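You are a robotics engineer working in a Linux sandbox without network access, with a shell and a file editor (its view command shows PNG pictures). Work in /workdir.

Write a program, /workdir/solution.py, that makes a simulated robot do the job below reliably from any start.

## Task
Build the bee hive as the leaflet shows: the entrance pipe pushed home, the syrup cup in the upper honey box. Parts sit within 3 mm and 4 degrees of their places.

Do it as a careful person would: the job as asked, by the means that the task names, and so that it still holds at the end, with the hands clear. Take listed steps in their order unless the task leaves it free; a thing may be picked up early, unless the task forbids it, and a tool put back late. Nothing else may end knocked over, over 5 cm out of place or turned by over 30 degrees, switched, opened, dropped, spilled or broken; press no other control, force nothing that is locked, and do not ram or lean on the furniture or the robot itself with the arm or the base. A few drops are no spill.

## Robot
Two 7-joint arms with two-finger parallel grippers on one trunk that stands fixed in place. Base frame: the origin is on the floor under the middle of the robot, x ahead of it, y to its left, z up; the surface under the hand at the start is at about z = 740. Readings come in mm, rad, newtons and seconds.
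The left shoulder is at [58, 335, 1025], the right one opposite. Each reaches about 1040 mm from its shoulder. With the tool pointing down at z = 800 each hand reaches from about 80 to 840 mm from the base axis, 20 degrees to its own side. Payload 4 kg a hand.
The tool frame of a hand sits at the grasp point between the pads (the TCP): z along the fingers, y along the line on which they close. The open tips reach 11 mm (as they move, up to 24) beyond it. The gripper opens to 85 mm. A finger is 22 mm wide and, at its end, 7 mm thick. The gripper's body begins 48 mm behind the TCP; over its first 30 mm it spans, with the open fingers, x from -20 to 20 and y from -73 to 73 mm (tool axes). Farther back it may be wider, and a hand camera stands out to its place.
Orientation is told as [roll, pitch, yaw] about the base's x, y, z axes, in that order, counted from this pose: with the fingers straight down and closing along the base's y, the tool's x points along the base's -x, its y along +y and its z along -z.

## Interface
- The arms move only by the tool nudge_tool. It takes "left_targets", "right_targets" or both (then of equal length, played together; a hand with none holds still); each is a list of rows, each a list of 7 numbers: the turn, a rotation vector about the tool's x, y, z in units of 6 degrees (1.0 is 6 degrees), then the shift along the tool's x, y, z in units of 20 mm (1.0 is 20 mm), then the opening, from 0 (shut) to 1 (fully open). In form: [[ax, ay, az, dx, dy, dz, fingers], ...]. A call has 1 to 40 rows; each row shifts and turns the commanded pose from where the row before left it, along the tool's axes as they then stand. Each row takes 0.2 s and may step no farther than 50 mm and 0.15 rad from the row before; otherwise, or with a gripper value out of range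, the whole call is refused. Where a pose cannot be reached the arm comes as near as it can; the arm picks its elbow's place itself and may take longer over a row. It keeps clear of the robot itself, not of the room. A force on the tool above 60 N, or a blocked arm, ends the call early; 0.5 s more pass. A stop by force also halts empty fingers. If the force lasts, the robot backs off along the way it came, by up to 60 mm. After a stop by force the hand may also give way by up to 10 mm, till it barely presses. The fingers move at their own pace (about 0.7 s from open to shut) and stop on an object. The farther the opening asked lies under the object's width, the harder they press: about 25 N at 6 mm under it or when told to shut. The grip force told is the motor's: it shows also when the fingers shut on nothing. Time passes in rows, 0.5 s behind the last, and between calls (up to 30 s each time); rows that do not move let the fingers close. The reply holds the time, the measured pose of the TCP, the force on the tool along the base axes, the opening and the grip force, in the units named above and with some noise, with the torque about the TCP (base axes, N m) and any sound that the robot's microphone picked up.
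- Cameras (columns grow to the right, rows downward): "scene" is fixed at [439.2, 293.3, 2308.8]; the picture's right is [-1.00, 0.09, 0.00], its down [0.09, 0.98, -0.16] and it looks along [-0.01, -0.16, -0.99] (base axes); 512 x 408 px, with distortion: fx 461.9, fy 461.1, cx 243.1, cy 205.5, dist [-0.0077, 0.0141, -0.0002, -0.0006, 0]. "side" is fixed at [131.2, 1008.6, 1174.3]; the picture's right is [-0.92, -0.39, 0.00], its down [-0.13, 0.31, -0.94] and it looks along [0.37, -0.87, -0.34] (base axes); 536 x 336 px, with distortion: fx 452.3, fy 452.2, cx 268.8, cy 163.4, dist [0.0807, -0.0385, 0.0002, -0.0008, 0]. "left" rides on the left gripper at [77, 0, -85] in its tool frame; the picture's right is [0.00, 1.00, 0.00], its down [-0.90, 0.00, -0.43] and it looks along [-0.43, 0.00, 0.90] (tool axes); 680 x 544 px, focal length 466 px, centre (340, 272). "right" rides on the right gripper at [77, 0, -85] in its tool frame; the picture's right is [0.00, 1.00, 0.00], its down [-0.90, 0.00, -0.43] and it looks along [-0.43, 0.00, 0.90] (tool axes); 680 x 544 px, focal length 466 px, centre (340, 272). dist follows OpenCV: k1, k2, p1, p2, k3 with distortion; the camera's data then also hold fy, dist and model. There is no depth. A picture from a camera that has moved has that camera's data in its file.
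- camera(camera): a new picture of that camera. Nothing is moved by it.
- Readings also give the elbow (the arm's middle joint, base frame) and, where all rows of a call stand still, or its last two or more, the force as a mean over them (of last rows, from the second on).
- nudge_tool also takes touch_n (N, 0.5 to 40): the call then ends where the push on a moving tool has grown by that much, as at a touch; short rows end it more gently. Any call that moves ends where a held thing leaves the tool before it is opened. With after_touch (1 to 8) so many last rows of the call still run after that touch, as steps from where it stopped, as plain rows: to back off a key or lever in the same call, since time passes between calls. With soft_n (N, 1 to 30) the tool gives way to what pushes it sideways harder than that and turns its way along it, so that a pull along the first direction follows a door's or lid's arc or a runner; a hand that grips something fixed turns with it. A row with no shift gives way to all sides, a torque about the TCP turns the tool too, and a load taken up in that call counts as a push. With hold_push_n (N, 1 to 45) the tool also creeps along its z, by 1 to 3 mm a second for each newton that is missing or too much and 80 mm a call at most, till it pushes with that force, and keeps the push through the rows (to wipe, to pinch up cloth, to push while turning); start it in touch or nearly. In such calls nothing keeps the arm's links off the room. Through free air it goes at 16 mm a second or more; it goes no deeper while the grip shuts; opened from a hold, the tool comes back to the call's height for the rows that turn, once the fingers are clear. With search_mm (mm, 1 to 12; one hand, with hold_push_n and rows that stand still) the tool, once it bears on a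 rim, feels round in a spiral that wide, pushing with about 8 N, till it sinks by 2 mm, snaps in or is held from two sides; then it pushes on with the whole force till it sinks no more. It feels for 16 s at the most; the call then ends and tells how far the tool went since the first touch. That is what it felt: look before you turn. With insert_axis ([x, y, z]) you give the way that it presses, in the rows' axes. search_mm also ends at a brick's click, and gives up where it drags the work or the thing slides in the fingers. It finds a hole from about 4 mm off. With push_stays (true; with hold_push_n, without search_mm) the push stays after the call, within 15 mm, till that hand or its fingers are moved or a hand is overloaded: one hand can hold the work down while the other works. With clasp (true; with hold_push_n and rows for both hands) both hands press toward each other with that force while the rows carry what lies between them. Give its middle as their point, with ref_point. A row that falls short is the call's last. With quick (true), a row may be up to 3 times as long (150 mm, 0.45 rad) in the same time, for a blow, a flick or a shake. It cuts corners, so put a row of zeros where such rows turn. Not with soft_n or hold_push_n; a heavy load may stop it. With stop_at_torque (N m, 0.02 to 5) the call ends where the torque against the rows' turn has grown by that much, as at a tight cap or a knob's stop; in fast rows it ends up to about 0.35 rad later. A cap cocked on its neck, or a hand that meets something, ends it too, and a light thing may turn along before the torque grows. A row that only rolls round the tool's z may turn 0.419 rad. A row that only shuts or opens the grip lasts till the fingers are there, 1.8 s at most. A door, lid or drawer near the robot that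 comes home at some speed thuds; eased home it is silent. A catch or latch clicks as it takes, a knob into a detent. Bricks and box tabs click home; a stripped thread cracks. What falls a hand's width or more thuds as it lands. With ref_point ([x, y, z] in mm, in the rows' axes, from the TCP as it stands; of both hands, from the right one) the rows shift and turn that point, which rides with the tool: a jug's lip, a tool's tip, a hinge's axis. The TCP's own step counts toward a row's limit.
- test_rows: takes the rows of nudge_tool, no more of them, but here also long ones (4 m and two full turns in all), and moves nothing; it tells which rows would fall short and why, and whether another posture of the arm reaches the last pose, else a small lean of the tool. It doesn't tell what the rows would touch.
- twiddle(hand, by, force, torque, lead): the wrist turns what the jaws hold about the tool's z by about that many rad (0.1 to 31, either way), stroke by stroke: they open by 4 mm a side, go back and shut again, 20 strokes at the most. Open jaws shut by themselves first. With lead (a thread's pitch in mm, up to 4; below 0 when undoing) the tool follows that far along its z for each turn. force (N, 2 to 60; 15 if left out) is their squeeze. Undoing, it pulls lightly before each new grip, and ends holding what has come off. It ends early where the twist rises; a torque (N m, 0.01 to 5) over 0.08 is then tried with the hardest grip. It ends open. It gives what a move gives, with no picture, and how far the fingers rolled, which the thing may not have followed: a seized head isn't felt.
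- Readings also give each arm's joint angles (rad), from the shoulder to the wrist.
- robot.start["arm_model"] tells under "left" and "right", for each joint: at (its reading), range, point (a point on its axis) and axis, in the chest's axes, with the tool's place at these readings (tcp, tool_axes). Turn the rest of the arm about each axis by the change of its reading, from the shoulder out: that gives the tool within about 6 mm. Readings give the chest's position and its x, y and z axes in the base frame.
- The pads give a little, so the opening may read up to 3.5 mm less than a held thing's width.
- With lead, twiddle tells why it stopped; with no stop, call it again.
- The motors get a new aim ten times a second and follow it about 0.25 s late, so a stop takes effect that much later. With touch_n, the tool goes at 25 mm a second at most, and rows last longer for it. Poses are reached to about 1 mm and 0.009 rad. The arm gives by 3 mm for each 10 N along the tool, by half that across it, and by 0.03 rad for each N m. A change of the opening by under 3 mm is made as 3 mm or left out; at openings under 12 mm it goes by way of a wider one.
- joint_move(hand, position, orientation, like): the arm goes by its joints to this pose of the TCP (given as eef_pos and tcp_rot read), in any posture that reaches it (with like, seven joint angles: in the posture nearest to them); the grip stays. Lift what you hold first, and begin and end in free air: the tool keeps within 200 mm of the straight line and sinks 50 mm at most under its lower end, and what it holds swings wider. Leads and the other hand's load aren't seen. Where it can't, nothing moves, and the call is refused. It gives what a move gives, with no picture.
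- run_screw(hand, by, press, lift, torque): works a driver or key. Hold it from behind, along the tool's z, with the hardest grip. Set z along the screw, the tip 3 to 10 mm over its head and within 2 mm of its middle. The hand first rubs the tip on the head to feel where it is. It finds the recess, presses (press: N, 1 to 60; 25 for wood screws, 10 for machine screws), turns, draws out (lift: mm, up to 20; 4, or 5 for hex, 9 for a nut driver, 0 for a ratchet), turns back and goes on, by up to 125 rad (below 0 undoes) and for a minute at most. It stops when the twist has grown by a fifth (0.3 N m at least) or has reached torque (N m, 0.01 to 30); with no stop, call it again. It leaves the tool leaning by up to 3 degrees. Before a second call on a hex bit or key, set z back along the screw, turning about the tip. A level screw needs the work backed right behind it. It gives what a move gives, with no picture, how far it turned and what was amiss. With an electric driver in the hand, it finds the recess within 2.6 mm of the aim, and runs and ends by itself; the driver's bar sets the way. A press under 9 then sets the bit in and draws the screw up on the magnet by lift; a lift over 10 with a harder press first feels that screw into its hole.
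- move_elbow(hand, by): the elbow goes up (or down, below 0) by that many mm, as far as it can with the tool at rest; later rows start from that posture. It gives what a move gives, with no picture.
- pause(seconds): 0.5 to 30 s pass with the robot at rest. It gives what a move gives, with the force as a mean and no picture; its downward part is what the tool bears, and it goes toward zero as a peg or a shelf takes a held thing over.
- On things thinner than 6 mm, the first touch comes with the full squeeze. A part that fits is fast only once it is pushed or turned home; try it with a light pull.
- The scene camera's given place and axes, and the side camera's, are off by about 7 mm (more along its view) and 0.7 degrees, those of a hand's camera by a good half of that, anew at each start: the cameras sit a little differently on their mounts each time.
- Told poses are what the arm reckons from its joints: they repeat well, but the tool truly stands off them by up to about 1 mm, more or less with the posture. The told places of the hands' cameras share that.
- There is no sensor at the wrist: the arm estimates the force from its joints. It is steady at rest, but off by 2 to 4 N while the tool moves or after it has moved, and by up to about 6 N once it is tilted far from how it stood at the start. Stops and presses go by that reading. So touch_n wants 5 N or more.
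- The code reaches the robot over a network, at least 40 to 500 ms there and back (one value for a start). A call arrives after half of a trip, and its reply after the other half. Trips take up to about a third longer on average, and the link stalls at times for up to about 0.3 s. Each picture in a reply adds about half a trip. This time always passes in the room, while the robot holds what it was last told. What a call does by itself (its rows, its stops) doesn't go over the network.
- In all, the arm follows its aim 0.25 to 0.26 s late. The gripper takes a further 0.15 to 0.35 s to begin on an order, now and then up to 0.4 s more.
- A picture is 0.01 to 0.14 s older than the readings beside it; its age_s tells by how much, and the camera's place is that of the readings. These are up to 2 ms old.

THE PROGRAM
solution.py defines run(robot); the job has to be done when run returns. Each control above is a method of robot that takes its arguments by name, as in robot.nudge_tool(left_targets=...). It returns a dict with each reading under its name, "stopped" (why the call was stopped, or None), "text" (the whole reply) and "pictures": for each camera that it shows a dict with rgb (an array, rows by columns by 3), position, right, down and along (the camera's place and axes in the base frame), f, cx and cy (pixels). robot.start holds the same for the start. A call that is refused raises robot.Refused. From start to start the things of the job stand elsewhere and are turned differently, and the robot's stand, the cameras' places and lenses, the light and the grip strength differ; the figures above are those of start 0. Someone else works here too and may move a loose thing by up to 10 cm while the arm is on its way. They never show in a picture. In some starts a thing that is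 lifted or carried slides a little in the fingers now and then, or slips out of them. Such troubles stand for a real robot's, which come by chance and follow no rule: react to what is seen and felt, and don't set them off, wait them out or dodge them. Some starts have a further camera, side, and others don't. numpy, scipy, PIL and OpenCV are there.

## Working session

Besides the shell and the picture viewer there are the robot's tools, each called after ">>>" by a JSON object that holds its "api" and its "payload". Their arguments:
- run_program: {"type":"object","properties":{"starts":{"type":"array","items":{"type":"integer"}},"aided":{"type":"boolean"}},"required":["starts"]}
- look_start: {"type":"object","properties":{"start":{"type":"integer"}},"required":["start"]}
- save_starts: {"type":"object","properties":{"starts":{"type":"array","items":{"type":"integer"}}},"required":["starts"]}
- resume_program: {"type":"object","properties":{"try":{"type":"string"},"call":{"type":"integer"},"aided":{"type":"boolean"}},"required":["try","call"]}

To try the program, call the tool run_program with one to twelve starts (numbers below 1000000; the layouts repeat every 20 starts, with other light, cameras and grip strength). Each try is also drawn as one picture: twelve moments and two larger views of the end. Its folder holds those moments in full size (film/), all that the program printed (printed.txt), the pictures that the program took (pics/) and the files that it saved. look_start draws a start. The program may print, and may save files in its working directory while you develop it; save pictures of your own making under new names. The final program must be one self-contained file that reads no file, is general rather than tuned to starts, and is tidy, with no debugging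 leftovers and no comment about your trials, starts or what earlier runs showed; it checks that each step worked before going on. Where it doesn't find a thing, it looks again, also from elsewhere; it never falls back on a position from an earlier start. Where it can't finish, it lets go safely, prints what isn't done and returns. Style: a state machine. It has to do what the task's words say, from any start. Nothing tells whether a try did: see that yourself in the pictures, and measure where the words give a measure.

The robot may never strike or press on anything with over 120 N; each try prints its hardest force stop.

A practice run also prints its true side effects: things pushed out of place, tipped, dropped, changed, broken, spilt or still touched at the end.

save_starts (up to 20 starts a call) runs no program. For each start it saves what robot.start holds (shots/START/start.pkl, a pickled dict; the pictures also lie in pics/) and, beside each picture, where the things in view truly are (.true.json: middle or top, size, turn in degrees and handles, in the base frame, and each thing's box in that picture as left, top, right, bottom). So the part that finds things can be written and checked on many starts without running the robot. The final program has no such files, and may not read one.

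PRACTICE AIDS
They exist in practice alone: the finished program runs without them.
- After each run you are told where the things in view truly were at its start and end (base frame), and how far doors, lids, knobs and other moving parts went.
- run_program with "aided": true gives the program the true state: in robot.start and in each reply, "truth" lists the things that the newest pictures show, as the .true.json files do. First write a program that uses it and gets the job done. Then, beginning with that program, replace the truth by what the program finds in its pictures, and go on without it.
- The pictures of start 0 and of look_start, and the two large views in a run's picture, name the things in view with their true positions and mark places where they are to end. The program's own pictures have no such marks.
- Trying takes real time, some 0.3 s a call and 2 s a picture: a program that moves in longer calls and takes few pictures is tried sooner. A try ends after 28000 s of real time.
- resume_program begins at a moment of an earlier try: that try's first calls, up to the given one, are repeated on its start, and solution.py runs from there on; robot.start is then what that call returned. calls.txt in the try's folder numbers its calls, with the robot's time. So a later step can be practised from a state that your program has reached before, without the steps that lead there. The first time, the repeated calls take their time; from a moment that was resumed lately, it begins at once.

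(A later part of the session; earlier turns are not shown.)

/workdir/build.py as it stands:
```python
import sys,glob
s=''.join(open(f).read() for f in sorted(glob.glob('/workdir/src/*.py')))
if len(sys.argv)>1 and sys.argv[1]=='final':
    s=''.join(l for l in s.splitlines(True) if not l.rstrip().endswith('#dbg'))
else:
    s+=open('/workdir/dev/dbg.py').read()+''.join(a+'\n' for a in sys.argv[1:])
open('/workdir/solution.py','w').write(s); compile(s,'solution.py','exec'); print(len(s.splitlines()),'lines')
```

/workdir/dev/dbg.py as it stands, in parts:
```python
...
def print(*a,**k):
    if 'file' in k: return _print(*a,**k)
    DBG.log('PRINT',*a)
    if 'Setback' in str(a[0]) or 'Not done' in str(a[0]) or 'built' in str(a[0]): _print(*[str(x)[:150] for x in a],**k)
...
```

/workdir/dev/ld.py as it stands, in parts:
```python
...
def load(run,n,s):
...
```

```bash
cd /workdir && cat src/g_build.py
```

```text
# ---------------------------------------------------------------- the job

STEPS = ("floor", "nest", "pipe", "brood", "honey", "honey", "cup", "cover", "roof")
NAMES = {"floor": "hive floor", "nest": "nest box", "pipe": "entrance pipe", "brood": "brood box",
         "honey": "honey box", "cup": "syrup cup", "cover": "inner cover", "roof": "roof"}
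STOREY = {"floor": 22.0, "nest": 49.7, "brood": 39.7, "honey": 31.7, "cover": 3.1}
PIPE_HOME = shift(0, -76.1, 11.5)
PIPE_NECK = shift(0, 10.85, 11.85)          # where the pipe leaves its head
PIPE_DROOP = 4 * DEG                        # the play in the hole lets the head sink by that much
PIPE_PUSHES, DRAGS = 5, 3
SETBACKS_PER_STEP, STATES_PER_STEP = 8, 150

# Views of the left half of the table, mirrored for the right: x and y looked at, heading and lean in degrees.
FIRST_SWEEP = ((560, 520, 90, 10), (560, 300, 90, 10), (560, 80, 90, 10), (760, 100, 0, 30), (760, 440, 0, 30),
               (520, 420, -90, 0), (400, 150, -30, 10))
SECOND_SWEEP = ((380, 560, 60, 10), (640, 680, 45, 25), (900, 520, 10, 35), (880, 240, -10, 35), (660, 240, -45, 15),
                (560, -20, -40, 15), (320, 300, -90, 0), (300, 0, -70, 10))


class Builder:
    """The state machine. Each state is a method that returns the next state, or raises Setback."""

    def __init__(self, robot):
        reading = dict(robot.start)
        self.refused = robot.Refused
        self.arms = [Arm(robot, reading, name) for name in HANDS]
        self.table_z, self.planner = TABLE_Z, None
        self.built, self.loose, self.leaflet = [], [], []
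        self.part = self.plan = None        # the part in work and the plan for it
        self.held = None                    # its pose in the tool frame while it is in the hand
        self.origin = None                  # where it was taken from
        self.keep_clear = None              # the points that a part which is carried aside has to leave free
        self.final = True                   # whether the plan takes it to the hive or to a stopover
        self.setbacks = self.states = self.drags = self.handovers = 0       # counted anew for each step
        self.pushes, self.pipe_home = 0, False

    def run(self):
        state = self.survey
        while state:
            self.states += 1
            if self.setbacks > SETBACKS_PER_STEP or self.states > STATES_PER_STEP:
                state = self.give_up
            DBG.state(self, state)  #dbg
            try:
                state = state()
            except (Setback, self.refused, np.linalg.LinAlgError) as trouble:
                print(f"Setback: {trouble}")
                self.setbacks += 1
                state = self.recover

    # ------------------------------------------------------------ states

    def survey(self):
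        """Finds all parts and the leaflet, and calibrates the hand cameras on them."""
        for arm in self.arms:
            arm.unwind()
        views = self.sweep(FIRST_SWEEP)
        parts = recognise(views, STEPS, self.table_z)
        if len(parts) < len(STEPS):
            views += self.sweep(SECOND_SWEEP)
            parts = recognise(views, STEPS, self.table_z)
        if not any(part.kind == "floor" for part in parts):
            raise Setback("the hive floor is not to be seen")
        for _ in range(2):
            mounts, self.table_z = calibrate(parts, views, self.table_z)
        for arm, mount in zip(self.arms, mounts):
            arm.mount = mount
        for part in parts:
            part.place = self.on_table(part, part.place)
        self.built = [part for part in parts if part.kind == "floor"]
        self.loose = [part for part in parts if part.kind != "floor"]
        self.leaflet = find_leaflet(views, self.table_z)
        self.planner = Planner(self.arms, self.table_z, np.vstack([carry(p.place, p.shape.skin) for p in parts]))
        return self.choose

    def choose(self):
        """Picks the next part of the leaflet and a plan for it."""
        if not self.to_do():
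            return self.finish
        kind = self.to_do()[0]
        for part in [part for part in self.loose if not part.sure]:
            self.sight(self.nearest_arm(part.middle()), part, needed=part is self.part)
        if self.part is None or self.part.kind != kind:
            if sum(part.kind == kind for part in self.loose) < self.to_do().count(kind):
                self.loose += recognise(self.sweep(FIRST_SWEEP + SECOND_SWEEP), [kind], self.table_z, self.things())
            choices = [part for part in self.loose if part.kind == kind]
            if not choices:
                raise Setback(f"no {NAMES[kind]} is to be seen")
            self.part = min(choices, key=lambda part: norm(part.middle() - self.built[0].middle()))
        self.keep_clear = self.seats()[0][None, :3, 3]
        if self.make_plan():
            return self.inspect
        return self.draw_out if kind in SMALL and not self.in_entrance() else self.make_room

    def draw_out(self):
        """Slides a small part that no grip serves into the open, with the shut fingers resting on its top."""
        part = self.part
        plan = self.planner.drag(part.kind, part.place, self.bodies(part)) if self.drags < DRAGS else None
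        if plan is None:
            return self.make_room
        arm, way = plan.arm, (plan.seat - part.place)[:3, 3]
        self.plan, self.final, self.drags, before = plan, False, self.drags + 1, part.middle()
        tool = part.place @ plan.take
        self.sight(arm, part, tool)
        if norm(part.middle() - before) > 5:
            return self.choose
        tool = shift(*part.middle() - before) @ tool
        self.travel(arm, raised(tool, HOVER), 0)
        part.sure = False
        if not arm.creep(raised(tool, 12), raised(tool, -8), touch=8) or (arm.tool() - tool)[2, 3] > 5:
            raise Setback(f"the fingers do not come to rest on the {NAMES[part.kind]}")
        arm.move(raised(arm.aim, -2.5))
        DBG.log("pressed", (arm.tool() - tool)[:3, 3].round(1), arm.force())  #dbg
        arm.move(shift(*way) @ arm.aim, pitch=2.0, touch_n=20)
        DBG.log("dragged", way.round(), (arm.tool() - tool)[:3, 3].round(1), arm.force())  #dbg
        part.place = shift(*(arm.tool() - tool)[:2, 3]) @ part.place
        self.let_go(arm)
        return self.choose

    def make_room(self):
        """Turns from a part that no grip serves to a neighbour that is in the way, to carry that off."""
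        hindered, self.keep_clear = self.part, np.vstack([self.keep_clear, self.part.middle()])
        gaps = {part: gap_to(self.keep_clear, part.kind, part.place) for part in self.loose}
        for self.part in sorted(self.loose, key=gaps.get):
            if self.part.kind != hindered.kind and gaps[self.part] < ELBOW_ROOM and self.make_plan():
                print(f"The {NAMES[self.part.kind]} is in the way of the {NAMES[hindered.kind]}.")
                self.setbacks += 1
                return self.inspect
        self.part = hindered
        raise Setback(f"no grip reaches the {NAMES[hindered.kind]} and its place")

    def inspect(self):
        """Measures the hive and the part with the hand that is to do the work."""
        plan, final, before = self.plan, self.final, (self.carrier().place, self.part.place)
        self.send_to_rest(self.planner.other(plan.arm))
        if not self.in_entrance():
            if self.final:
                self.sight(plan.arm, self.carrier(), plan.seat @ plan.grip)
            self.sight(plan.arm, self.part, self.part.place @ plan.take)
        changes = map(step_between, before, (self.carrier().place, self.part.place))
        if any(norm(step[:3]) > 12 or norm(step[3:]) > 0.15 for step in changes) \
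                or not all(part.sure for part in self.loose):
            return self.choose
        plan.arm.straighten()
        if not self.make_plan(plan.arm):
            return self.choose
        if self.plan.arm is not plan.arm:
            self.handovers += 1
            if self.handovers % 3:
                return self.inspect
            self.plan, self.final = plan, final     # neither hand is clearly the better one
        return self.pick

    def pick(self):
        """Takes the part, and looks whether it hangs in the hand as it should."""
        arm, part = self.plan.arm, self.part
        self.take_hold(arm, part, self.plan.take)
        along_pads = step_between(part.place @ self.plan.take, arm.tool()) * (1, 0, 1, 0, 1, 0)
        self.held = inverse(nudged(self.plan.grip, along_pads))
        self.origin = self.on_table(part, arm.tool() @ self.held) if tipped(part.place) else part.place
        if self.final and self.in_entrance():
            return self.brace
        arm.go(raised(arm.aim, 20), pitch=7.0)
        arm.go(raised(arm.aim, 30), pitch=15.0)
        self.examine(arm)
        pads = carry(inverse(self.held), finger_reach(arm.gap()) * Z)
        if GRIPS[part.kind].top - pads[2] < 7:
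            raise Setback(f"the {NAMES[part.kind]} has slid too far in the fingers")
        return self.bring

    def bring(self):
        """Carries the part to just over its place, and checks both."""
        arm = self.plan.arm
        self.travel(arm, self.tool_for(raised(self.entry(), HOVER)))
        if not self.final:
            with contextlib.suppress(Setback):      # the table takes it however it hangs
                self.examine(arm)
            return self.put_down
        if self.part.kind == "pipe":
            return self.brace
        self.examine(arm, True)
        return self.set_down

    def put_down(self):
        """Lowers the part until it rests on the table."""
        arm = self.plan.arm
        self.check_grip(arm)
        arm.creep(*self.tools_over(self.seat(), 25, 10, -3), touch=10)
        if self.height_left() > 20:
            raise Setback(f"the {NAMES[self.part.kind]} meets something on its way down")
        return self.release

    def set_down(self):
        """Lowers the part until it bears on its seat, over the pegs or into the ring."""
        arm, stacked = self.plan.arm, self.part.kind != "cup"
        for attempt in range(3):
            if attempt:
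                arm.go(self.tool_for(raised(self.seat(), HOVER)), pitch=10.0)
                self.examine(arm, True)
            heights = (32, 23, 18, 7) if stacked else (25, 15, 10)
            stopped = arm.creep(*self.tools_over(self.seat(), *heights))
            DBG.aligned(self)  #dbg
            if not stopped and self.height_left() < heights[-1] + 2:
                seat = shift(*self.toward_axis()) @ self.seat() if stacked else self.seat()
                if stacked:
                    arm.creep(*self.tools_over(seat, 4, 1.5))
                arm.creep(*self.tools_over(seat, -4), touch=20 if stacked else 10, learn=False)
            self.check_grip(arm)
            if attempt and 2.5 < self.height_left() < 16:
                arm.play([arm.aim], hold_push_n=10, search_mm=3, insert_axis=(-Z @ arm.aim[:3, :3]).tolist())
            DBG.log("left", round(self.height_left(), 1), "F", arm.force().round(0), "aside", self.toward_axis().round(1))  #dbg
            if self.height_left() < 2.5:
                return self.release
        raise Setback(f"the {NAMES[self.part.kind]} does not go down onto its place")

    def brace(self):
        """Holds the nest box down by a wall with the other hand, so that the hive cannot slide."""
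        if self.plan.hold is not None:
            holder = self.planner.other(self.plan.arm)
            self.take_hold(holder, self.carrier(), self.plan.hold)
            holder.move(raised(holder.aim, -2))
        return self.push_home

    def push_home(self):
        """Slides the pipe into the entrance, feeling round for the hole where its tip meets the wall."""
        arm = self.plan.arm
        if not self.in_entrance():
            self.examine(arm, True)
            if arm.creep(*self.tools_over(self.entry(), 12, 0)):
                raise Setback("the way before the entrance is blocked")
            self.examine(arm, True)
            DBG.spoil(self)  #dbg
        measured = self.held
        for x, z in ((0, 0), (0, 3), (0, -3), (3, 0), (-3, 0), (2, 5), (-2, -5)):
            if not self.in_entrance():
                self.held = measured @ shift(x=x, z=z)
                arm.creep(*self.tools_over(self.entry(), 0, 0))
                DBG.aligned(self)  #dbg
            if self.slide_in(arm):
                self.pushes += 1
                self.let_go(self.planner.other(arm))
                arm.move(shift(*1.5 * self.seat()[:3, 1]) @ arm.aim)
                return self.release
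            arm.go(self.tool_for(self.entry()), pitch=4.0)
        self.held = measured
        raise Setback("the pipe does not enter its hole")

    def release(self):
        """Takes the load off the hand, opens it and draws it off upward."""
        arm = self.plan.arm
        self.part.place = self.seat() if self.final else self.on_table(self.part, arm.tool() @ self.held)
        if not self.in_entrance():
            arm.move(nudged(arm.tool(), arm.bias))
        self.let_go(arm)
        if self.final:
            return self.verify_pipe if self.part.kind == "pipe" else self.verify
        self.part.sure = False
        return self.choose

    def verify(self):
        """Looks whether the part sits where the leaflet shows it."""
        arm, part, cup = self.plan.arm, self.part, self.part.kind == "cup"
        limits = (2.5, 2.5, 3, 0.07, 0.07, np.inf) if cup else (4.5, 4.5, 3, 0.04, 0.04, 0.05)
        for attempt in range(2):
            view = self.look_at(arm, part, self.seat() @ self.plan.grip, 170 if cup else 250, again=attempt > 0)
            if cup:
                self.refine(view, self.carrier())
            fit = self.fit(view, part, self.seat(), np.array([3, 3, 1.5 if cup else 3, 0.03, 0.03, 0.04]),
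                           level_search(5, 2 * DEG))
            miss = step_between(self.seat(), fit.place)
            DBG.log("verify", DBG.fmt(miss), round(fit.presence, 2), fit.count, DBG.true(part.kind, fit.place))  #dbg
            if fit.presence > 0.5 and (np.abs(miss) < limits).all():
                break
        else:
            raise Setback(f"the {NAMES[part.kind]} does not sit right")
        self.refine(view, part)
        part.place = levelled(part.place)
        print(f"The {NAMES[part.kind]} is in place.")
        self.note_built()
        if cup or "pipe" in self.to_do():
            return self.choose
        self.part = next(part for part in self.built if part.kind == "pipe")
        self.built.remove(self.part)
        self.loose.append(self.part)
        self.part.place = self.seats()[0]
        return self.verify_pipe

    def verify_pipe(self):
        """Gauges the pipe in the entrance, and has it pushed again unless it is home and square."""
        first, nest = self.carrier().kind == "nest", self.built[1]
        arm = self.plan.arm if first else self.nearest_arm(carry(nest.place, -300 * Y))
< truncated lines 292-509 >
...et, others = part.middle() + HEIGHT[part.kind] / 2 * Z, self.bodies(part)
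        options, outline = [], carry(part.place, part.shape.skin[::6]) + Z
        from_front = part is self.part and self.in_entrance()
        leans = np.arange(-20 if from_front or tipped(part.place) == 1 else 0, 51, 10) * DEG
        for k, lean, more in itertools.product(range(16), leans, (0, 70, 140)):
            tool = viewing_pose(target, distance + more, split(like)[0] + k * np.pi / 8, lean)
            turned = angle_between(tool, like)
            ray = unit(target - carry(tool, CAMERA_AT)) @ part.place[:3, :3]
            options.append((2 * self.planner.effort(arm, tool, 0) + 0.4 * abs(turned - 1.2 * again) + lean ** 2
                            + more / 100 + 4 * max(0, 0.55 - (ray[1] if from_front else abs(ray[2]))), tool))
        limit, best = np.inf, None
        for cost, tool in sorted(options, key=lambda option: option[0]):
            if cost >= limit:
                break
            cost += 3 * hidden(outline, carry(tool, CAMERA_AT), others).mean()
            if cost < limit and clear(carry(tool, hand_skin(OPEN)), self.bodies(), 22.0) \
                    and arm.distance(tool, other, other.rest) > 25:
                limit, best = cost, tool
        if best is None:
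            raise Setback(f"the {arm.name} hand cannot get a view of the {NAMES[part.kind]}")
        self.send_to_rest(other)
        with contextlib.suppress(Shortfall):
            self.travel(arm, best, OPEN)
        view = arm.look()
        DBG.save(view, "at_" + part.kind)  #dbg
        return view

    def fit(self, view, part, start, spread, search):
        others = self.bodies(part)
        if self.held is not None and part is not self.part:
            others.append((self.part.shape, self.plan.arm.tool() @ self.held))
        return rate(view, part.kind, fit_shape(view, part.shape, start, spread, search, others), others)

    def move_to(self, part, place):
        """Notes a part's new pose; the hive moves as one."""
        change = levelled(place) @ inverse(part.place)
        for member in self.built if part in self.built else ():
            member.place = levelled(change @ member.place)
        if part not in self.built:
            part.place, part.sure = place, True

    def gauge_pipe(self, view):
        """Fits the pipe in the entrance; returns the fit and its step from home, taken at the pipe's neck."""
        home, axes = self.seats()[0] @ PIPE_NECK, steps_about(PIPE_NECK)
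        spread = np.array([1, 3, 0.6, 0.02, 0.1, 0.03])[:, None] * axes
        starts = [home @ shift(y=-out) @ turn(PIPE_DROOP * X) @ turn(roll * Y) @ inverse(PIPE_NECK)
                  for out in (2, 10, 18) for roll in (0, -0.2, 0.2)]
        fit = max((self.fit(view, self.part, start, spread, np.array([[2], [5], [0.1]]) * axes[[0, 1, 4]])
                   for start in starts), key=lambda fit: fit.presence)
        return fit, step_between(home, fit.place @ PIPE_NECK)

    def gauge_floor(self, view):
        """Notes where the floor lies under the nest box, which the pipe has pushed to the back of the pegs' play."""
        floor, nest = self.built[:2]
        fit = self.fit(view, floor, floor.place, np.array([1.5, 1.5, 0.05, 3e-4, 3e-4, 0.02]), level_search(3, DEG))
        aside = step_between(nest.place, fit.place)[0] * (fit.support > 0.5 and fit.count > 25)
        floor.place = nest.place @ shift(np.clip(0.75 * aside, -1, 1), -0.4, -STOREY["floor"])

    def refine(self, view, part, reach=10.0, least=60):
        """Fits a part near where it is believed to be; returns whether it is there."""
        small = part.kind in SMALL
        if part is self.part and self.in_entrance():
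            fit, miss = self.gauge_pipe(view)
            fit.place = self.seats()[0] @ shift(*miss[:2])
        else:
            level = np.array([5, 5, 0.4 if small else 1.5, 0.003, 0.003, 0.1])
            spread = ASKEW_SPREAD / 3 if self.askew(part) else level
            turn_range = reach * (1.2 if small else 0.4) * DEG
            fit = self.fit(view, part, part.place, spread, level_search(reach, turn_range))
            if fit.presence < 0.65:
                wider = self.fit(view, part, part.place, spread, level_search(reach + 15, turn_range))
                fit = wider if wider.presence > fit.presence + 0.1 else fit
        DBG.fitted(self, part, fit)  #dbg
        if fit.presence < 0.5 or fit.count < (least / 2 if small else least):
            return False
        self.move_to(part, fit.place)
        return True

    def sight(self, arm, part, like=None, needed=True):
        """Measures a part from close by, searching for it if it is not where it was."""
        for attempt in range(4):
            view = self.look_at(arm, part, like, again=attempt == 2)
            if part.kind in SMALL:
                self.search(part, [view])
            if self.refine(view, part):
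                if part in self.loose:
                    others = self.bodies(part)
                    part.place = max(twins(part.kind, part.place), key=lambda twin: peg_evidence(
                        view, part.shape, twin, others) + 1.5 * (angle_between(twin, part.place) < 0.1))
                return self.glance(view, part)
            if not self.search(part, [view]) and attempt:
                wide = [self.look_at(arm, part, distance=420, again=k > 0) for k in range(2)]
                if not self.search(part, wide) and not self.search(part, self.sweep(FIRST_SWEEP + SECOND_SWEEP)):
                    break
            if self.planner.effort(arm, tool_pose(part.middle() + 150 * Z, 0, 0.5)) > 3:
                arm = self.nearest_arm(part.middle())
        part.sure = True
        if needed:
            raise Setback(f"the {NAMES[part.kind]} is not to be found")

    def search(self, part, views):
        """Looks through the pictures for a part that was moved or dropped; returns whether it is there."""
        together = self.built if part in self.built else [part]
        known = [thing for thing in self.built + self.loose if thing not in together and thing.sure]
        found = recognise(views, [part.kind], part.place[2, 3] if part in self.built else self.table_z, known)
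        DBG.log("search", part.kind, [(f.place[:3, 3].round(), round(f.worth, 2)) for f in found])  #dbg
        place = found[0].place if found else None
        if found and part in self.loose:
            place = self.on_table(part, place)
        if part in self.loose and len(views) == 2:
            place = find_fallen(views, part.kind, self.table_z, bodies_of(known), place)
            DBG.log("fallen", None if place is None else (place[:3, 3].round(), round(np.arccos(place[2, 2]) / DEG), DBG.true(part.kind, place)))  #dbg
        if place is not None:
            self.move_to(part, place)
        return place is not None

    def glance(self, view, sighted):
        """Notes which other loose parts in the picture are no longer where they were."""
        for part in self.loose:
            if part is not sighted and share_shown(view, part.kind, part.place, self.bodies(part)) > 0.75:
                fit = self.fit(view, part, part.place, FLAT_SPREAD, level_search(10, 4 * DEG))
                part.sure = fit.presence > 0.42 or part.doubts >= 3
                part.doubts += not part.sure
                if not part.sure: DBG.log("unsure", part.kind, round(fit.support, 2), round(fit.quality, 2))  #dbg

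    def examine(self, arm, with_hive=False):
        """Measures how the part hangs in the hand, and checks that the hive is still below it."""
        self.check_grip(arm)
        other = self.planner.other(arm)
        view, part = arm.look([other.fingers()]), self.part
        DBG.save(view, "held_" + part.kind)  #dbg
        start = arm.tool() @ self.held
        axes = steps_about(inverse(start) @ tool_pose(carry(arm.tool(), 15 * Z), split(arm.tool())[0]))
        twist = 0.1 * (part.kind == "cover")        # it can turn about its round knob
        sunk, slid = (0.3, 0.3, 4, 0.006, 0.05, 0.006 + twist), (4, 1, 5, 0.03, 0.06, 0.03 + twist)
        slips = ((sunk, (1, 1, 4, 0, 0.04, 0), [0]), (sunk, (1, 0, 4, 0, 0.12, twist), [0, 6, 12, 18]),
                 (slid, (3, 3, 4, 0, 0, 0.03), [0]), (slid, (10, 0, 6, 0, 0.2, 2 * twist), [0, 8, 16]))
        best, found = None, -1
        for spread, ranges, depths in slips:
            if found < 0.62:
                spread, search = np.array([spread, ranges])[..., None] * axes
                fit = max((self.fit(view, part, raised(start, -depth), spread, search[search.any(1)])
                           for depth in depths), key=lambda fit: fit.support)
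                if max(fit.support, fit.tag_support[PLAIN]) > found + 0.1:
                    best, found = fit, max(fit.support, fit.tag_support[PLAIN])
        DBG.inhand(self, best)  #dbg
        if found < 0.42:
            raise Setback(f"the {NAMES[part.kind]} does not hang in the hand as it should")
        self.held = inverse(arm.tool()) @ best.place
        if with_hive:
            carrier = self.carrier()
            fit = self.fit(view, carrier, carrier.place, np.array([2, 2, 1, 0.003, 0.003, 0.02]),
                           level_search(3, 0.02))
            DBG.fitted(self, carrier, fit)  #dbg
            if fit.count > 25 and fit.support < 0.3:
                raise Setback("the hive is not where it was")
            if part.kind in SMALL and fit.support > 0.55 and fit.count > 90:
                self.move_to(carrier, fit.place)

    # ------------------------------------------------------------ moving

    def travel(self, arm, goal, opening=None):
        """Goes to the goal over everything on the table, with the fingers at the opening from half way up."""
        carrying = self.held is not None and arm is self.plan.arm
        if not carrying:
            arm.straighten()
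        skin = hand_skin(max(arm.gap(), opening or 0))
        if carrying:
            skin = np.vstack([skin, carry(self.held, self.part.shape.skin)])
        lowest = self.table_z + (285 if self.planner is None else 40 if carrying and self.part.kind in SMALL else 80)
        other, route, room = self.arms[arm is self.arms[0]], None, -np.inf
        detours = [[shift(*offset) @ end] for offset in 140 * circle(Z, 1, 8)[0] + 70 * Z for end in (goal, arm.aim)]
        lanes = [self.planner.lane(arm, self.part.kind, goal, self.bodies())] if carrying else []
        for detour in lanes + [[]] + detours:
            if room < 30 and all(arm.strain(corner) < 1 for corner in detour):
                poses = arm.route([arm.aim, *detour, goal], skin, self.bodies(), lowest)
                rooms = np.sort([arm.distance(tool, other, other.tool()) for tool in poses])
                if rooms[:3].mean() > room + 2 and not (detour and max(map(arm.strain, poses)) > 1.1):
                    route, room = poses, rooms[:3].mean()
                    if detour or lanes: DBG.log("lane" if lanes and detour is lanes[0] else "detour", len(detour), len(poses), round(room))  #dbg
        if opening is not None and opening != arm.opening:
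            if route[0][2, 3] > arm.aim[2, 3] + 1:
                arm.go(route[0])
            arm.opening = float(opening)
        arm.go(*route, pitch=25.0 if carrying else 40.0)

    def send_to_rest(self, arm):
        if norm(step_between(arm.aim, arm.rest)) > 6:
            try:
                self.travel(arm, arm.rest)
            except Setback:
                arm.unwind()

    def gripping(self, arm, part):
        return arm.opening < GRIPS[part.kind].width and abs(arm.gap() - GRIPS[part.kind].width) < 5

    def check_grip(self, arm):
        if not self.gripping(arm, self.part):
            raise Setback(f"the {NAMES[self.part.kind]} has left the hand")

    def take_hold(self, arm, part, grip):
        """Comes down on the part, after a last look from just above it, and closes the fingers."""
        self.travel(arm, raised(part.place @ grip, HOVER), opening_for(part.kind))
        view = arm.look([self.planner.other(arm).fingers()])
        DBG.save(view, "over_" + part.kind)  #dbg
        if not self.refine(view, part, 4.0, 40):
            raise Setback(f"the {NAMES[part.kind]} is not where it was")
        goal = part.place @ grip
        if arm.creep(raised(goal, 28), raised(goal, 12), goal) and (arm.tool() - goal)[2, 3] > 3:
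            raise Setback(f"the fingers met something on their way to the {NAMES[part.kind]}")
        arm.set_fingers(max(0, GRIPS[part.kind].width - 12))
        arm.play([arm.aim])
        DBG.log("gap", arm.gap(), "F", arm.force().round(0), DBG.fmt(step_between(part.place @ grip, arm.tool())))  #dbg
        if not self.gripping(arm, part):
            raise Setback(f"the fingers did not close on the {NAMES[part.kind]}")

    def let_go(self, arm):
        """Opens a hand that is low or shut, and lifts it clear."""
        if self.held is not None and arm is self.plan.arm:
            self.held, opening = None, opening_for(self.part.kind)
        elif arm.opening < GRIPS["nest"].width:
            opening = opening_for("nest")
            arm.move(raised(arm.tool(), 0 if arm.opening else 50), pitch=8.0)
        else:
            return
        arm.set_fingers(opening)
        arm.go(raised(arm.aim, 30), pitch=8.0)

    def slide_in(self, arm):
        """Pushes the pipe along its hole in small steps, and eases off again; returns whether it is inside."""
        holder, seat = self.planner.other(arm), self.seat()
        anchor, axis, free_force = inverse(holder.tool()) @ seat, seat[:3, 1], arm.force()
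        along = np.concatenate([axis @ arm.aim[:3, :3], np.zeros(3)])
        braced, begun = self.plan.hold is not None, self.in_entrance()
        goal = arm.tool() if begun else self.tool_for(self.entry())
        for _ in range(25):
            goal = shift(*(2 if begun else 3) * axis) @ goal
            stopped = arm.move(nudged(goal, arm.bias), pitch=1.5)
            self.check_grip(arm)
            home = holder.tool() @ anchor if braced else seat
            out, push = -step_between(home, arm.tool() @ self.held)[1], (free_force - arm.force()) @ axis
            miss = step_between(arm.tool(), goal)
            if out > 25:
                arm.bias = arm.bias + 0.6 * (miss - (miss @ along) * along)
            DBG.log(f"<{out:.1f} {push:.0f}N {DBG.fmt(step_between(home, arm.tool() @ self.held)[[0, 2]])}>", end="")  #dbg
            limit = 7 if out > 18 else 40 if out > 4 else 20 if braced and begun else 9
            if stopped or push > limit or out < (-3 if braced else -1) or norm((home - seat)[:3, 3]) > 3 + limit / 3:
                break
        arm.bias = arm.bias - (arm.bias @ along) * along
        arm.move(nudged(arm.tool(), arm.bias), pitch=2.0)
        self.move_to(self.built[1], (holder.tool() @ anchor if braced else seat) @ inverse(PIPE_HOME))
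        return out < 18


def run(robot):
    Builder(robot).run()
```

```bash
cd /workdir && sed -n 286,512p src/g_build.py
```

```text
        return self.verify_pipe

    def verify_pipe(self):
        """Gauges the pipe in the entrance, and has it pushed again unless it is home and square."""
        first, nest = self.carrier().kind == "nest", self.built[1]
        arm = self.plan.arm if first else self.nearest_arm(carry(nest.place, -300 * Y))
        for attempt in range(2 if first else 1):
            view = self.look_at(arm, self.part, distance=170, again=attempt > 0)
            located = self.refine(view, nest)
            fit, miss = self.gauge_pipe(view)
            DBG.log("verify", DBG.fmt(miss), round(fit.presence, 2), fit.count, DBG.true("pipe", fit.place))  #dbg
            if located and first:
                self.gauge_floor(view)
            if located and fit.presence > 0.5 and fit.count > 50:
                out, roll = -miss[1], abs(miss[4])
                self.pipe_home = out < 2.7 and roll < 8.5 * DEG
                good = self.pipe_home and not (first and out > 1.9 and self.pushes < 3)
                self.part.place = self.seats()[0] @ shift(y=-out)
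                if not good and self.pushes < PIPE_PUSHES and self.make_plan():
                    return self.inspect
                break
        else:
            if first:
                self.part.place = self.on_table(self.part, self.entry())
                raise Setback("the entrance pipe is not to be seen in its hole")
        if first and self.pipe_home:
            print("The entrance pipe is home.")
        self.note_built()
        return self.choose

    def recover(self):
        """Frees the hands, setting down what is still held, and starts the step anew."""
        if self.planner is None:
            return self.survey
        if self.plan:
            arm = self.plan.arm
            self.planner.failed.append((arm, self.plan.take))
            self.let_go(self.planner.other(arm))
            if self.held is not None and self.gripping(arm, self.part) and not self.in_entrance():
                return self.put_aside
            if self.held is not None and not self.in_entrance():
                self.part.place = resting(self.part.kind, arm.tool() @ self.held, self.table_z, self.bodies())
                self.let_go(arm)
                return self.find_dropped
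            self.let_go(arm)
        if self.part and self.in_entrance():
            if self.setbacks < 3:
                return self.verify_pipe
            self.note_built()
        elif self.part:
            self.part.sure = False
        return self.choose

    def find_dropped(self):
        """Looks from two sides where the part that left the hand has come to lie."""
        part, self.part.sure = self.part, False
        self.search(part, [self.look_at(self.plan.arm, part, distance=330, again=k > 0) for k in range(2)])
        return self.choose

    def put_aside(self):
        """Carries the part in the hand to a free place on the table."""
        arm, others, kind = self.plan.arm, self.bodies(self.part), self.part.kind
        if arm.stuck():
            arm.unwind()
        self.final, below = False, self.on_table(self.part, arm.tool() @ self.held)
        if self.planner.vacant(kind, below, others, 3.0) or norm(below - self.origin) < 5:
            self.plan = self.plan._replace(seat=below)
            return self.put_down
        spots = itertools.islice(self.planner.free_places(kind, others, self.origin[:2, 3]), 6)
        costs = [(self.planner.effort(arm, spot @ self.plan.grip) + norm(spot - self.origin) / 300
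                  + crowding(kind, spot, self.plan.grip, others, self.table_z), spot)
                 for places in spots for spot in places]
        cost, spot = min(costs, key=lambda entry: entry[0], default=(np.inf, None))
        self.plan = self.plan._replace(seat=spot if np.isfinite(cost) else self.origin)
        return self.bring

    def give_up(self):
        """Lowers what is held until it rests, lets go, and tells what is not done."""
        print("Not done: " + ", ".join(NAMES[kind] for kind in self.to_do()) + ".")
        for arm in self.arms:
            with contextlib.suppress(Setback, self.refused):
                if self.held is not None and arm is self.plan.arm and not self.in_entrance():
                    self.travel(arm, self.tool_for(raised(self.origin, HOVER)))
            with contextlib.suppress(Setback, self.refused):
                if self.held is not None and arm is self.plan.arm and not self.in_entrance():
                    arm.creep(raised(arm.aim, self.table_z - (arm.aim @ self.held)[2, 3]), touch=10)
                self.let_go(arm)
                self.send_to_rest(arm)
        return None

    def finish(self):
        for arm in self.arms:
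            self.send_to_rest(arm)
        print("The hive is built." if self.pipe_home else "Not done: the entrance pipe is not quite home.")
        return None

    # ------------------------------------------------------------ what is where

    def things(self):
        return self.built + self.loose + self.leaflet

    def to_do(self):
        steps = list(STEPS)
        for part in self.built:
            steps.remove(part.kind)
        return steps

    def note_built(self):
        self.loose.remove(self.part)
        self.built.append(self.part)
        self.part, self.planner.failed = None, []
        self.setbacks = self.states = self.drags = self.handovers = 0
        DBG.errors(self)  #dbg

    def bodies(self, without=None):
        in_hand = self.part if self.held is not None else None
        return bodies_of(thing for thing in self.things() if thing is not without and thing is not in_hand)

    def carrier(self):
        """The top storey of the hive so far."""
        return next(part for part in reversed(self.built) if part.kind not in SMALL)

    def toward_axis(self):
        """A small level shift that spends the pegs' play on bringing the hive back over the floor's middle."""
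        way = (self.built[0].place - self.carrier().place)[:2, 3]
        outward = unit((self.seat()[:3, 3] - self.plan.arm.shoulder)[:2])       # a hand that presses down slides out
        return way * 1.8 / max(norm(way), 1.8) - 0.35 * outward

    def seats(self):
        carrier, kind = self.carrier(), self.part.kind
        if kind == "pipe":
            return [self.built[1].place @ PIPE_HOME]
        count = {"cup": 16, "roof": 2}.get(kind, 1)
        height = PLATE if kind == "cup" else STOREY[carrier.kind]
        return [carrier.place @ upright(0, 0, height, 2 * np.pi * k / count) for k in range(count)]

    def seat(self):
        """Where the plan takes the part, by the newest measure of the hive."""
        if not self.final:
            return self.plan.seat
        return min(self.seats(), key=lambda seat: angle_between(seat, self.plan.seat))

    def entry(self):
        return self.seat() @ shift(y=-PIPE_RUN) if self.final and self.part.kind == "pipe" else self.seat()

    def in_entrance(self):
        if self.part.kind != "pipe" or "nest" in self.to_do():
            return False
        place = self.part.place if self.held is None else self.plan.arm.tool() @ self.held
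        x, y, z = step_between(self.seats()[0], place)[:3]
        return abs(x) < 4 and abs(z) < 5 and -19 < y < 5

    def on_table(self, part, place):
        """The pose next to place in which the part rests on the table."""
        yaw = yaw_of(place @ tipping(-tipped(place)))
        return upright(*place[:2, 3], self.table_z, yaw) @ lying(part.kind, tipped(place))

    def askew(self, part):
        """Whether a loose part lies on something other than the table."""
        step = step_between(self.on_table(part, part.place), part.place)
        return part in self.loose and (norm(step[:3]) > 7 or norm(step[3:]) > 3 * DEG)

    def tool_for(self, place):
        return place @ inverse(self.held)

    def tools_over(self, place, *heights):
        return [self.tool_for(raised(place, height)) for height in heights]

    def height_left(self):
        return (self.plan.arm.tool() @ self.held)[2, 3] - self.seat()[2, 3]

    def nearest_arm(self, point):
        return min(self.arms, key=lambda arm: norm(arm.shoulder - point))

    def make_plan(self, arm=None):
        """Plans the part's way, by a stopover where no single grip serves well; returns whether there is one."""
        kind, others, planner = self.part.kind, self.bodies(self.part), self.planner
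        for _ in range(6):
            if self.in_entrance():
                firm = self.carrier().kind == "nest" and step_between(self.part.place, self.seats()[0])[1] > 3
                plan = direct = planner.push(self.seats()[0], others, self.built[1].place, firm, arm)
            elif kind != self.to_do()[0] or tipped(self.part.place) or self.askew(self.part):
                plan, direct = planner.removal(kind, self.part.place, others, self.keep_clear, arm), None
            else:
                task = (kind, self.part.place, self.seats(), others, self.built[1].place if kind == "pipe" else None)
                plan = direct = planner.plan(*task, favourite=arm)
                if plan is None or plan.cost > 3:
                    plan = planner.stopover(*task, limit=plan.cost - 1 if plan else np.inf, favourite=arm) or plan
            if plan is None:
                return False
            self.plan, self.final = plan, plan is direct
            DBG.log("plan", kind, plan.arm.name, round(plan.cost, 2), self.final, np.round(split(plan.take)[1] / DEG), plan.hold is not None)  #dbg
            if plan.arm is not arm or planner.confirmed(plan, self.part.place, self.entry()):
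                break
            planner.failed += [(plan.arm, plan.take)] * 4
        return True

    # ------------------------------------------------------------ looking

    def sweep(self, spots):
        """Pictures of the whole table from high up."""
        views = []
        for arm in self.arms:
            self.send_to_rest(self.arms[arm is self.arms[0]])
            arm.set_fingers(OPEN)
            own = []
            for x, y, heading, lean in spots:
                goal = viewing_pose((x, arm.side * y, self.table_z + 20), 440, arm.side * heading * DEG, lean * DEG)
                with contextlib.suppress(Shortfall):
                    self.travel(arm, goal)
                own.append(arm.look())
                DBG.save(own[-1], "sweep")  #dbg
            if arm.table_tint is None:
                arm.table_tint = np.median([view.table_tint for view in own], axis=0)
            for view in own:
                view.table_tint = arm.table_tint
            self.send_to_rest(arm)
            views += own
        return views

    def look_at(self, arm, part, like=None, distance=250, again=False):
        """A picture of the part from a clear, easy pose; again asks for another side than the last time."""
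        other, like = self.planner.other(arm), arm.aim if like is None else like
        target, others = part.middle() + HEIGHT[part.kind] / 2 * Z, self.bodies(part)
        options, outline = [], carry(part.place, part.shape.skin[::6]) + Z
        from_front = part is self.part and self.in_entrance()
        leans = np.arange(-20 if from_front or tipped(part.place) == 1 else 0, 51, 10) * DEG
```

```bash
cd /workdir && export OMP_NUM_THREADS=1 && python3 - <<'E'
import pickle,numpy as np
r=pickle.load(open('/tmp/plumb.pkl','rb'))
import collections
for k in ('nest','brood','honey','cover','roof'):
    a=np.array([x[3:16] for x in r if x[2]==k],float)
    g=(a[:,6]>0.5)&(a[:,7]>25)
    t,c,m=a[:,0:2],a[:,2:4],a[:,4:6]
    print(k,len(a),g.sum(),'true mean',t.mean(0).round(2),'sd',t.std(0).round(2),'| chain err',(c-t).mean(0).round(2),(c-t).std(0).round(2),'| meas err',(m-t)[g].mean(0).round(2),(m-t)[g].std(0).round(2), 'mad',(1.48*np.median(np.abs((m-t)[g]-np.median((m-t)[g],0)),0)).round(2), 'corr',[round(np.corrcoef((c-t)[g][:,i],(m-t)[g][:,i])[0,1],2) for i in (0,1)])
E
```

```text
nest 207 134 true mean [0.   0.06] sd [0.77 1.65] | chain err [ 0.01 -0.01] [0.52 0.95] | meas err [-0.12 -0.13] [0.7  0.63] mad [0.66 0.52] corr [np.float64(0.5), np.float64(0.55)]
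brood 94 79 true mean [ 0.15 -0.11] sd [1.06 0.82] | chain err [-0.15  0.09] [0.73 1.  ] | meas err [-0.23 -0.53] [0.89 0.84] mad [0.98 0.98] corr [np.float64(0.4), np.float64(0.55)]
honey 244 116 true mean [0.2  0.08] sd [0.8  0.79] | chain err [-0.21 -0.08] [0.83 0.76] | meas err [-0.22 -0.87] [0.97 1.12] mad [0.8  1.24] corr [np.float64(0.51), np.float64(0.37)]
cover 83 31 true mean [0.4  0.15] sd [0.89 0.84] | chain err [-0.3  -0.16] [0.85 0.83] | meas err [-0.03 -0.71] [0.92 1.17] mad [0.93 1.19] corr [np.float64(0.36), np.float64(0.48)]
roof 41 11 true mean [0.3  0.36] sd [1.   0.89] | chain err [-0.08 -0.46] [1.11 0.96] | meas err [-0.27 -0.82] [0.57 0.69] mad [0.28 0.92] corr [np.float64(-0.12), np.float64(-0.03)]
```

```bash
cd /workdir && export OMP_NUM_THREADS=1 && python3 build.py final && awk 'length>120' solution.py; python3 /tmp/unused.py; grep -n "DBG\|dbg\|open(\|pickle\|truth" solution.py; wc solution.py; python3 -c "import solution"; cat dev/drift.py; ls runs | tail -5
```

```text
2033 lines
attrs never read {'data'}
  2033  12573 104472 solution.py
import sys,glob,pickle,re,numpy as np
for d in sorted(sum([glob.glob('/workdir/runs/'+a) for a in sys.argv[1:]],[])):
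    L=open(d+'/log.txt').read().split('\n')
    b=[eval(l.strip()[6:]) for l in L if l.strip().startswith('built')]
    if not b or not b[-1]: continue
    hands=[]
    for l in L:
        m=re.match(r'\s+plan (\w+) (\w+)',l)
        if m: last=m.group(2)[0]
        if 'is in place' in l and 'pipe' not in l and 'cup' not in l: hands.append(last)
    b=b[-1]; f=[x for x in b if x[0]=='hive ' and x[1][2]<770][0]; y=np.radians(f[2])
    c=np.array(f[1][:2])+17.5*np.array([-np.sin(y),np.cos(y)])
    s=sorted([x for x in b if x is not f and x[0] not in('entra','syrup')],key=lambda x:x[1][2])
    print(d[-11:],f[2],''.join(hands),' '.join(f"({x[1][0]-c[0]:.1f},{x[1][1]-c[1]:.1f},{(x[2]-f[2]+90)%180-90})" for x in s))
044_start12
044_start2
044_start7
045_start2
045_start7
```

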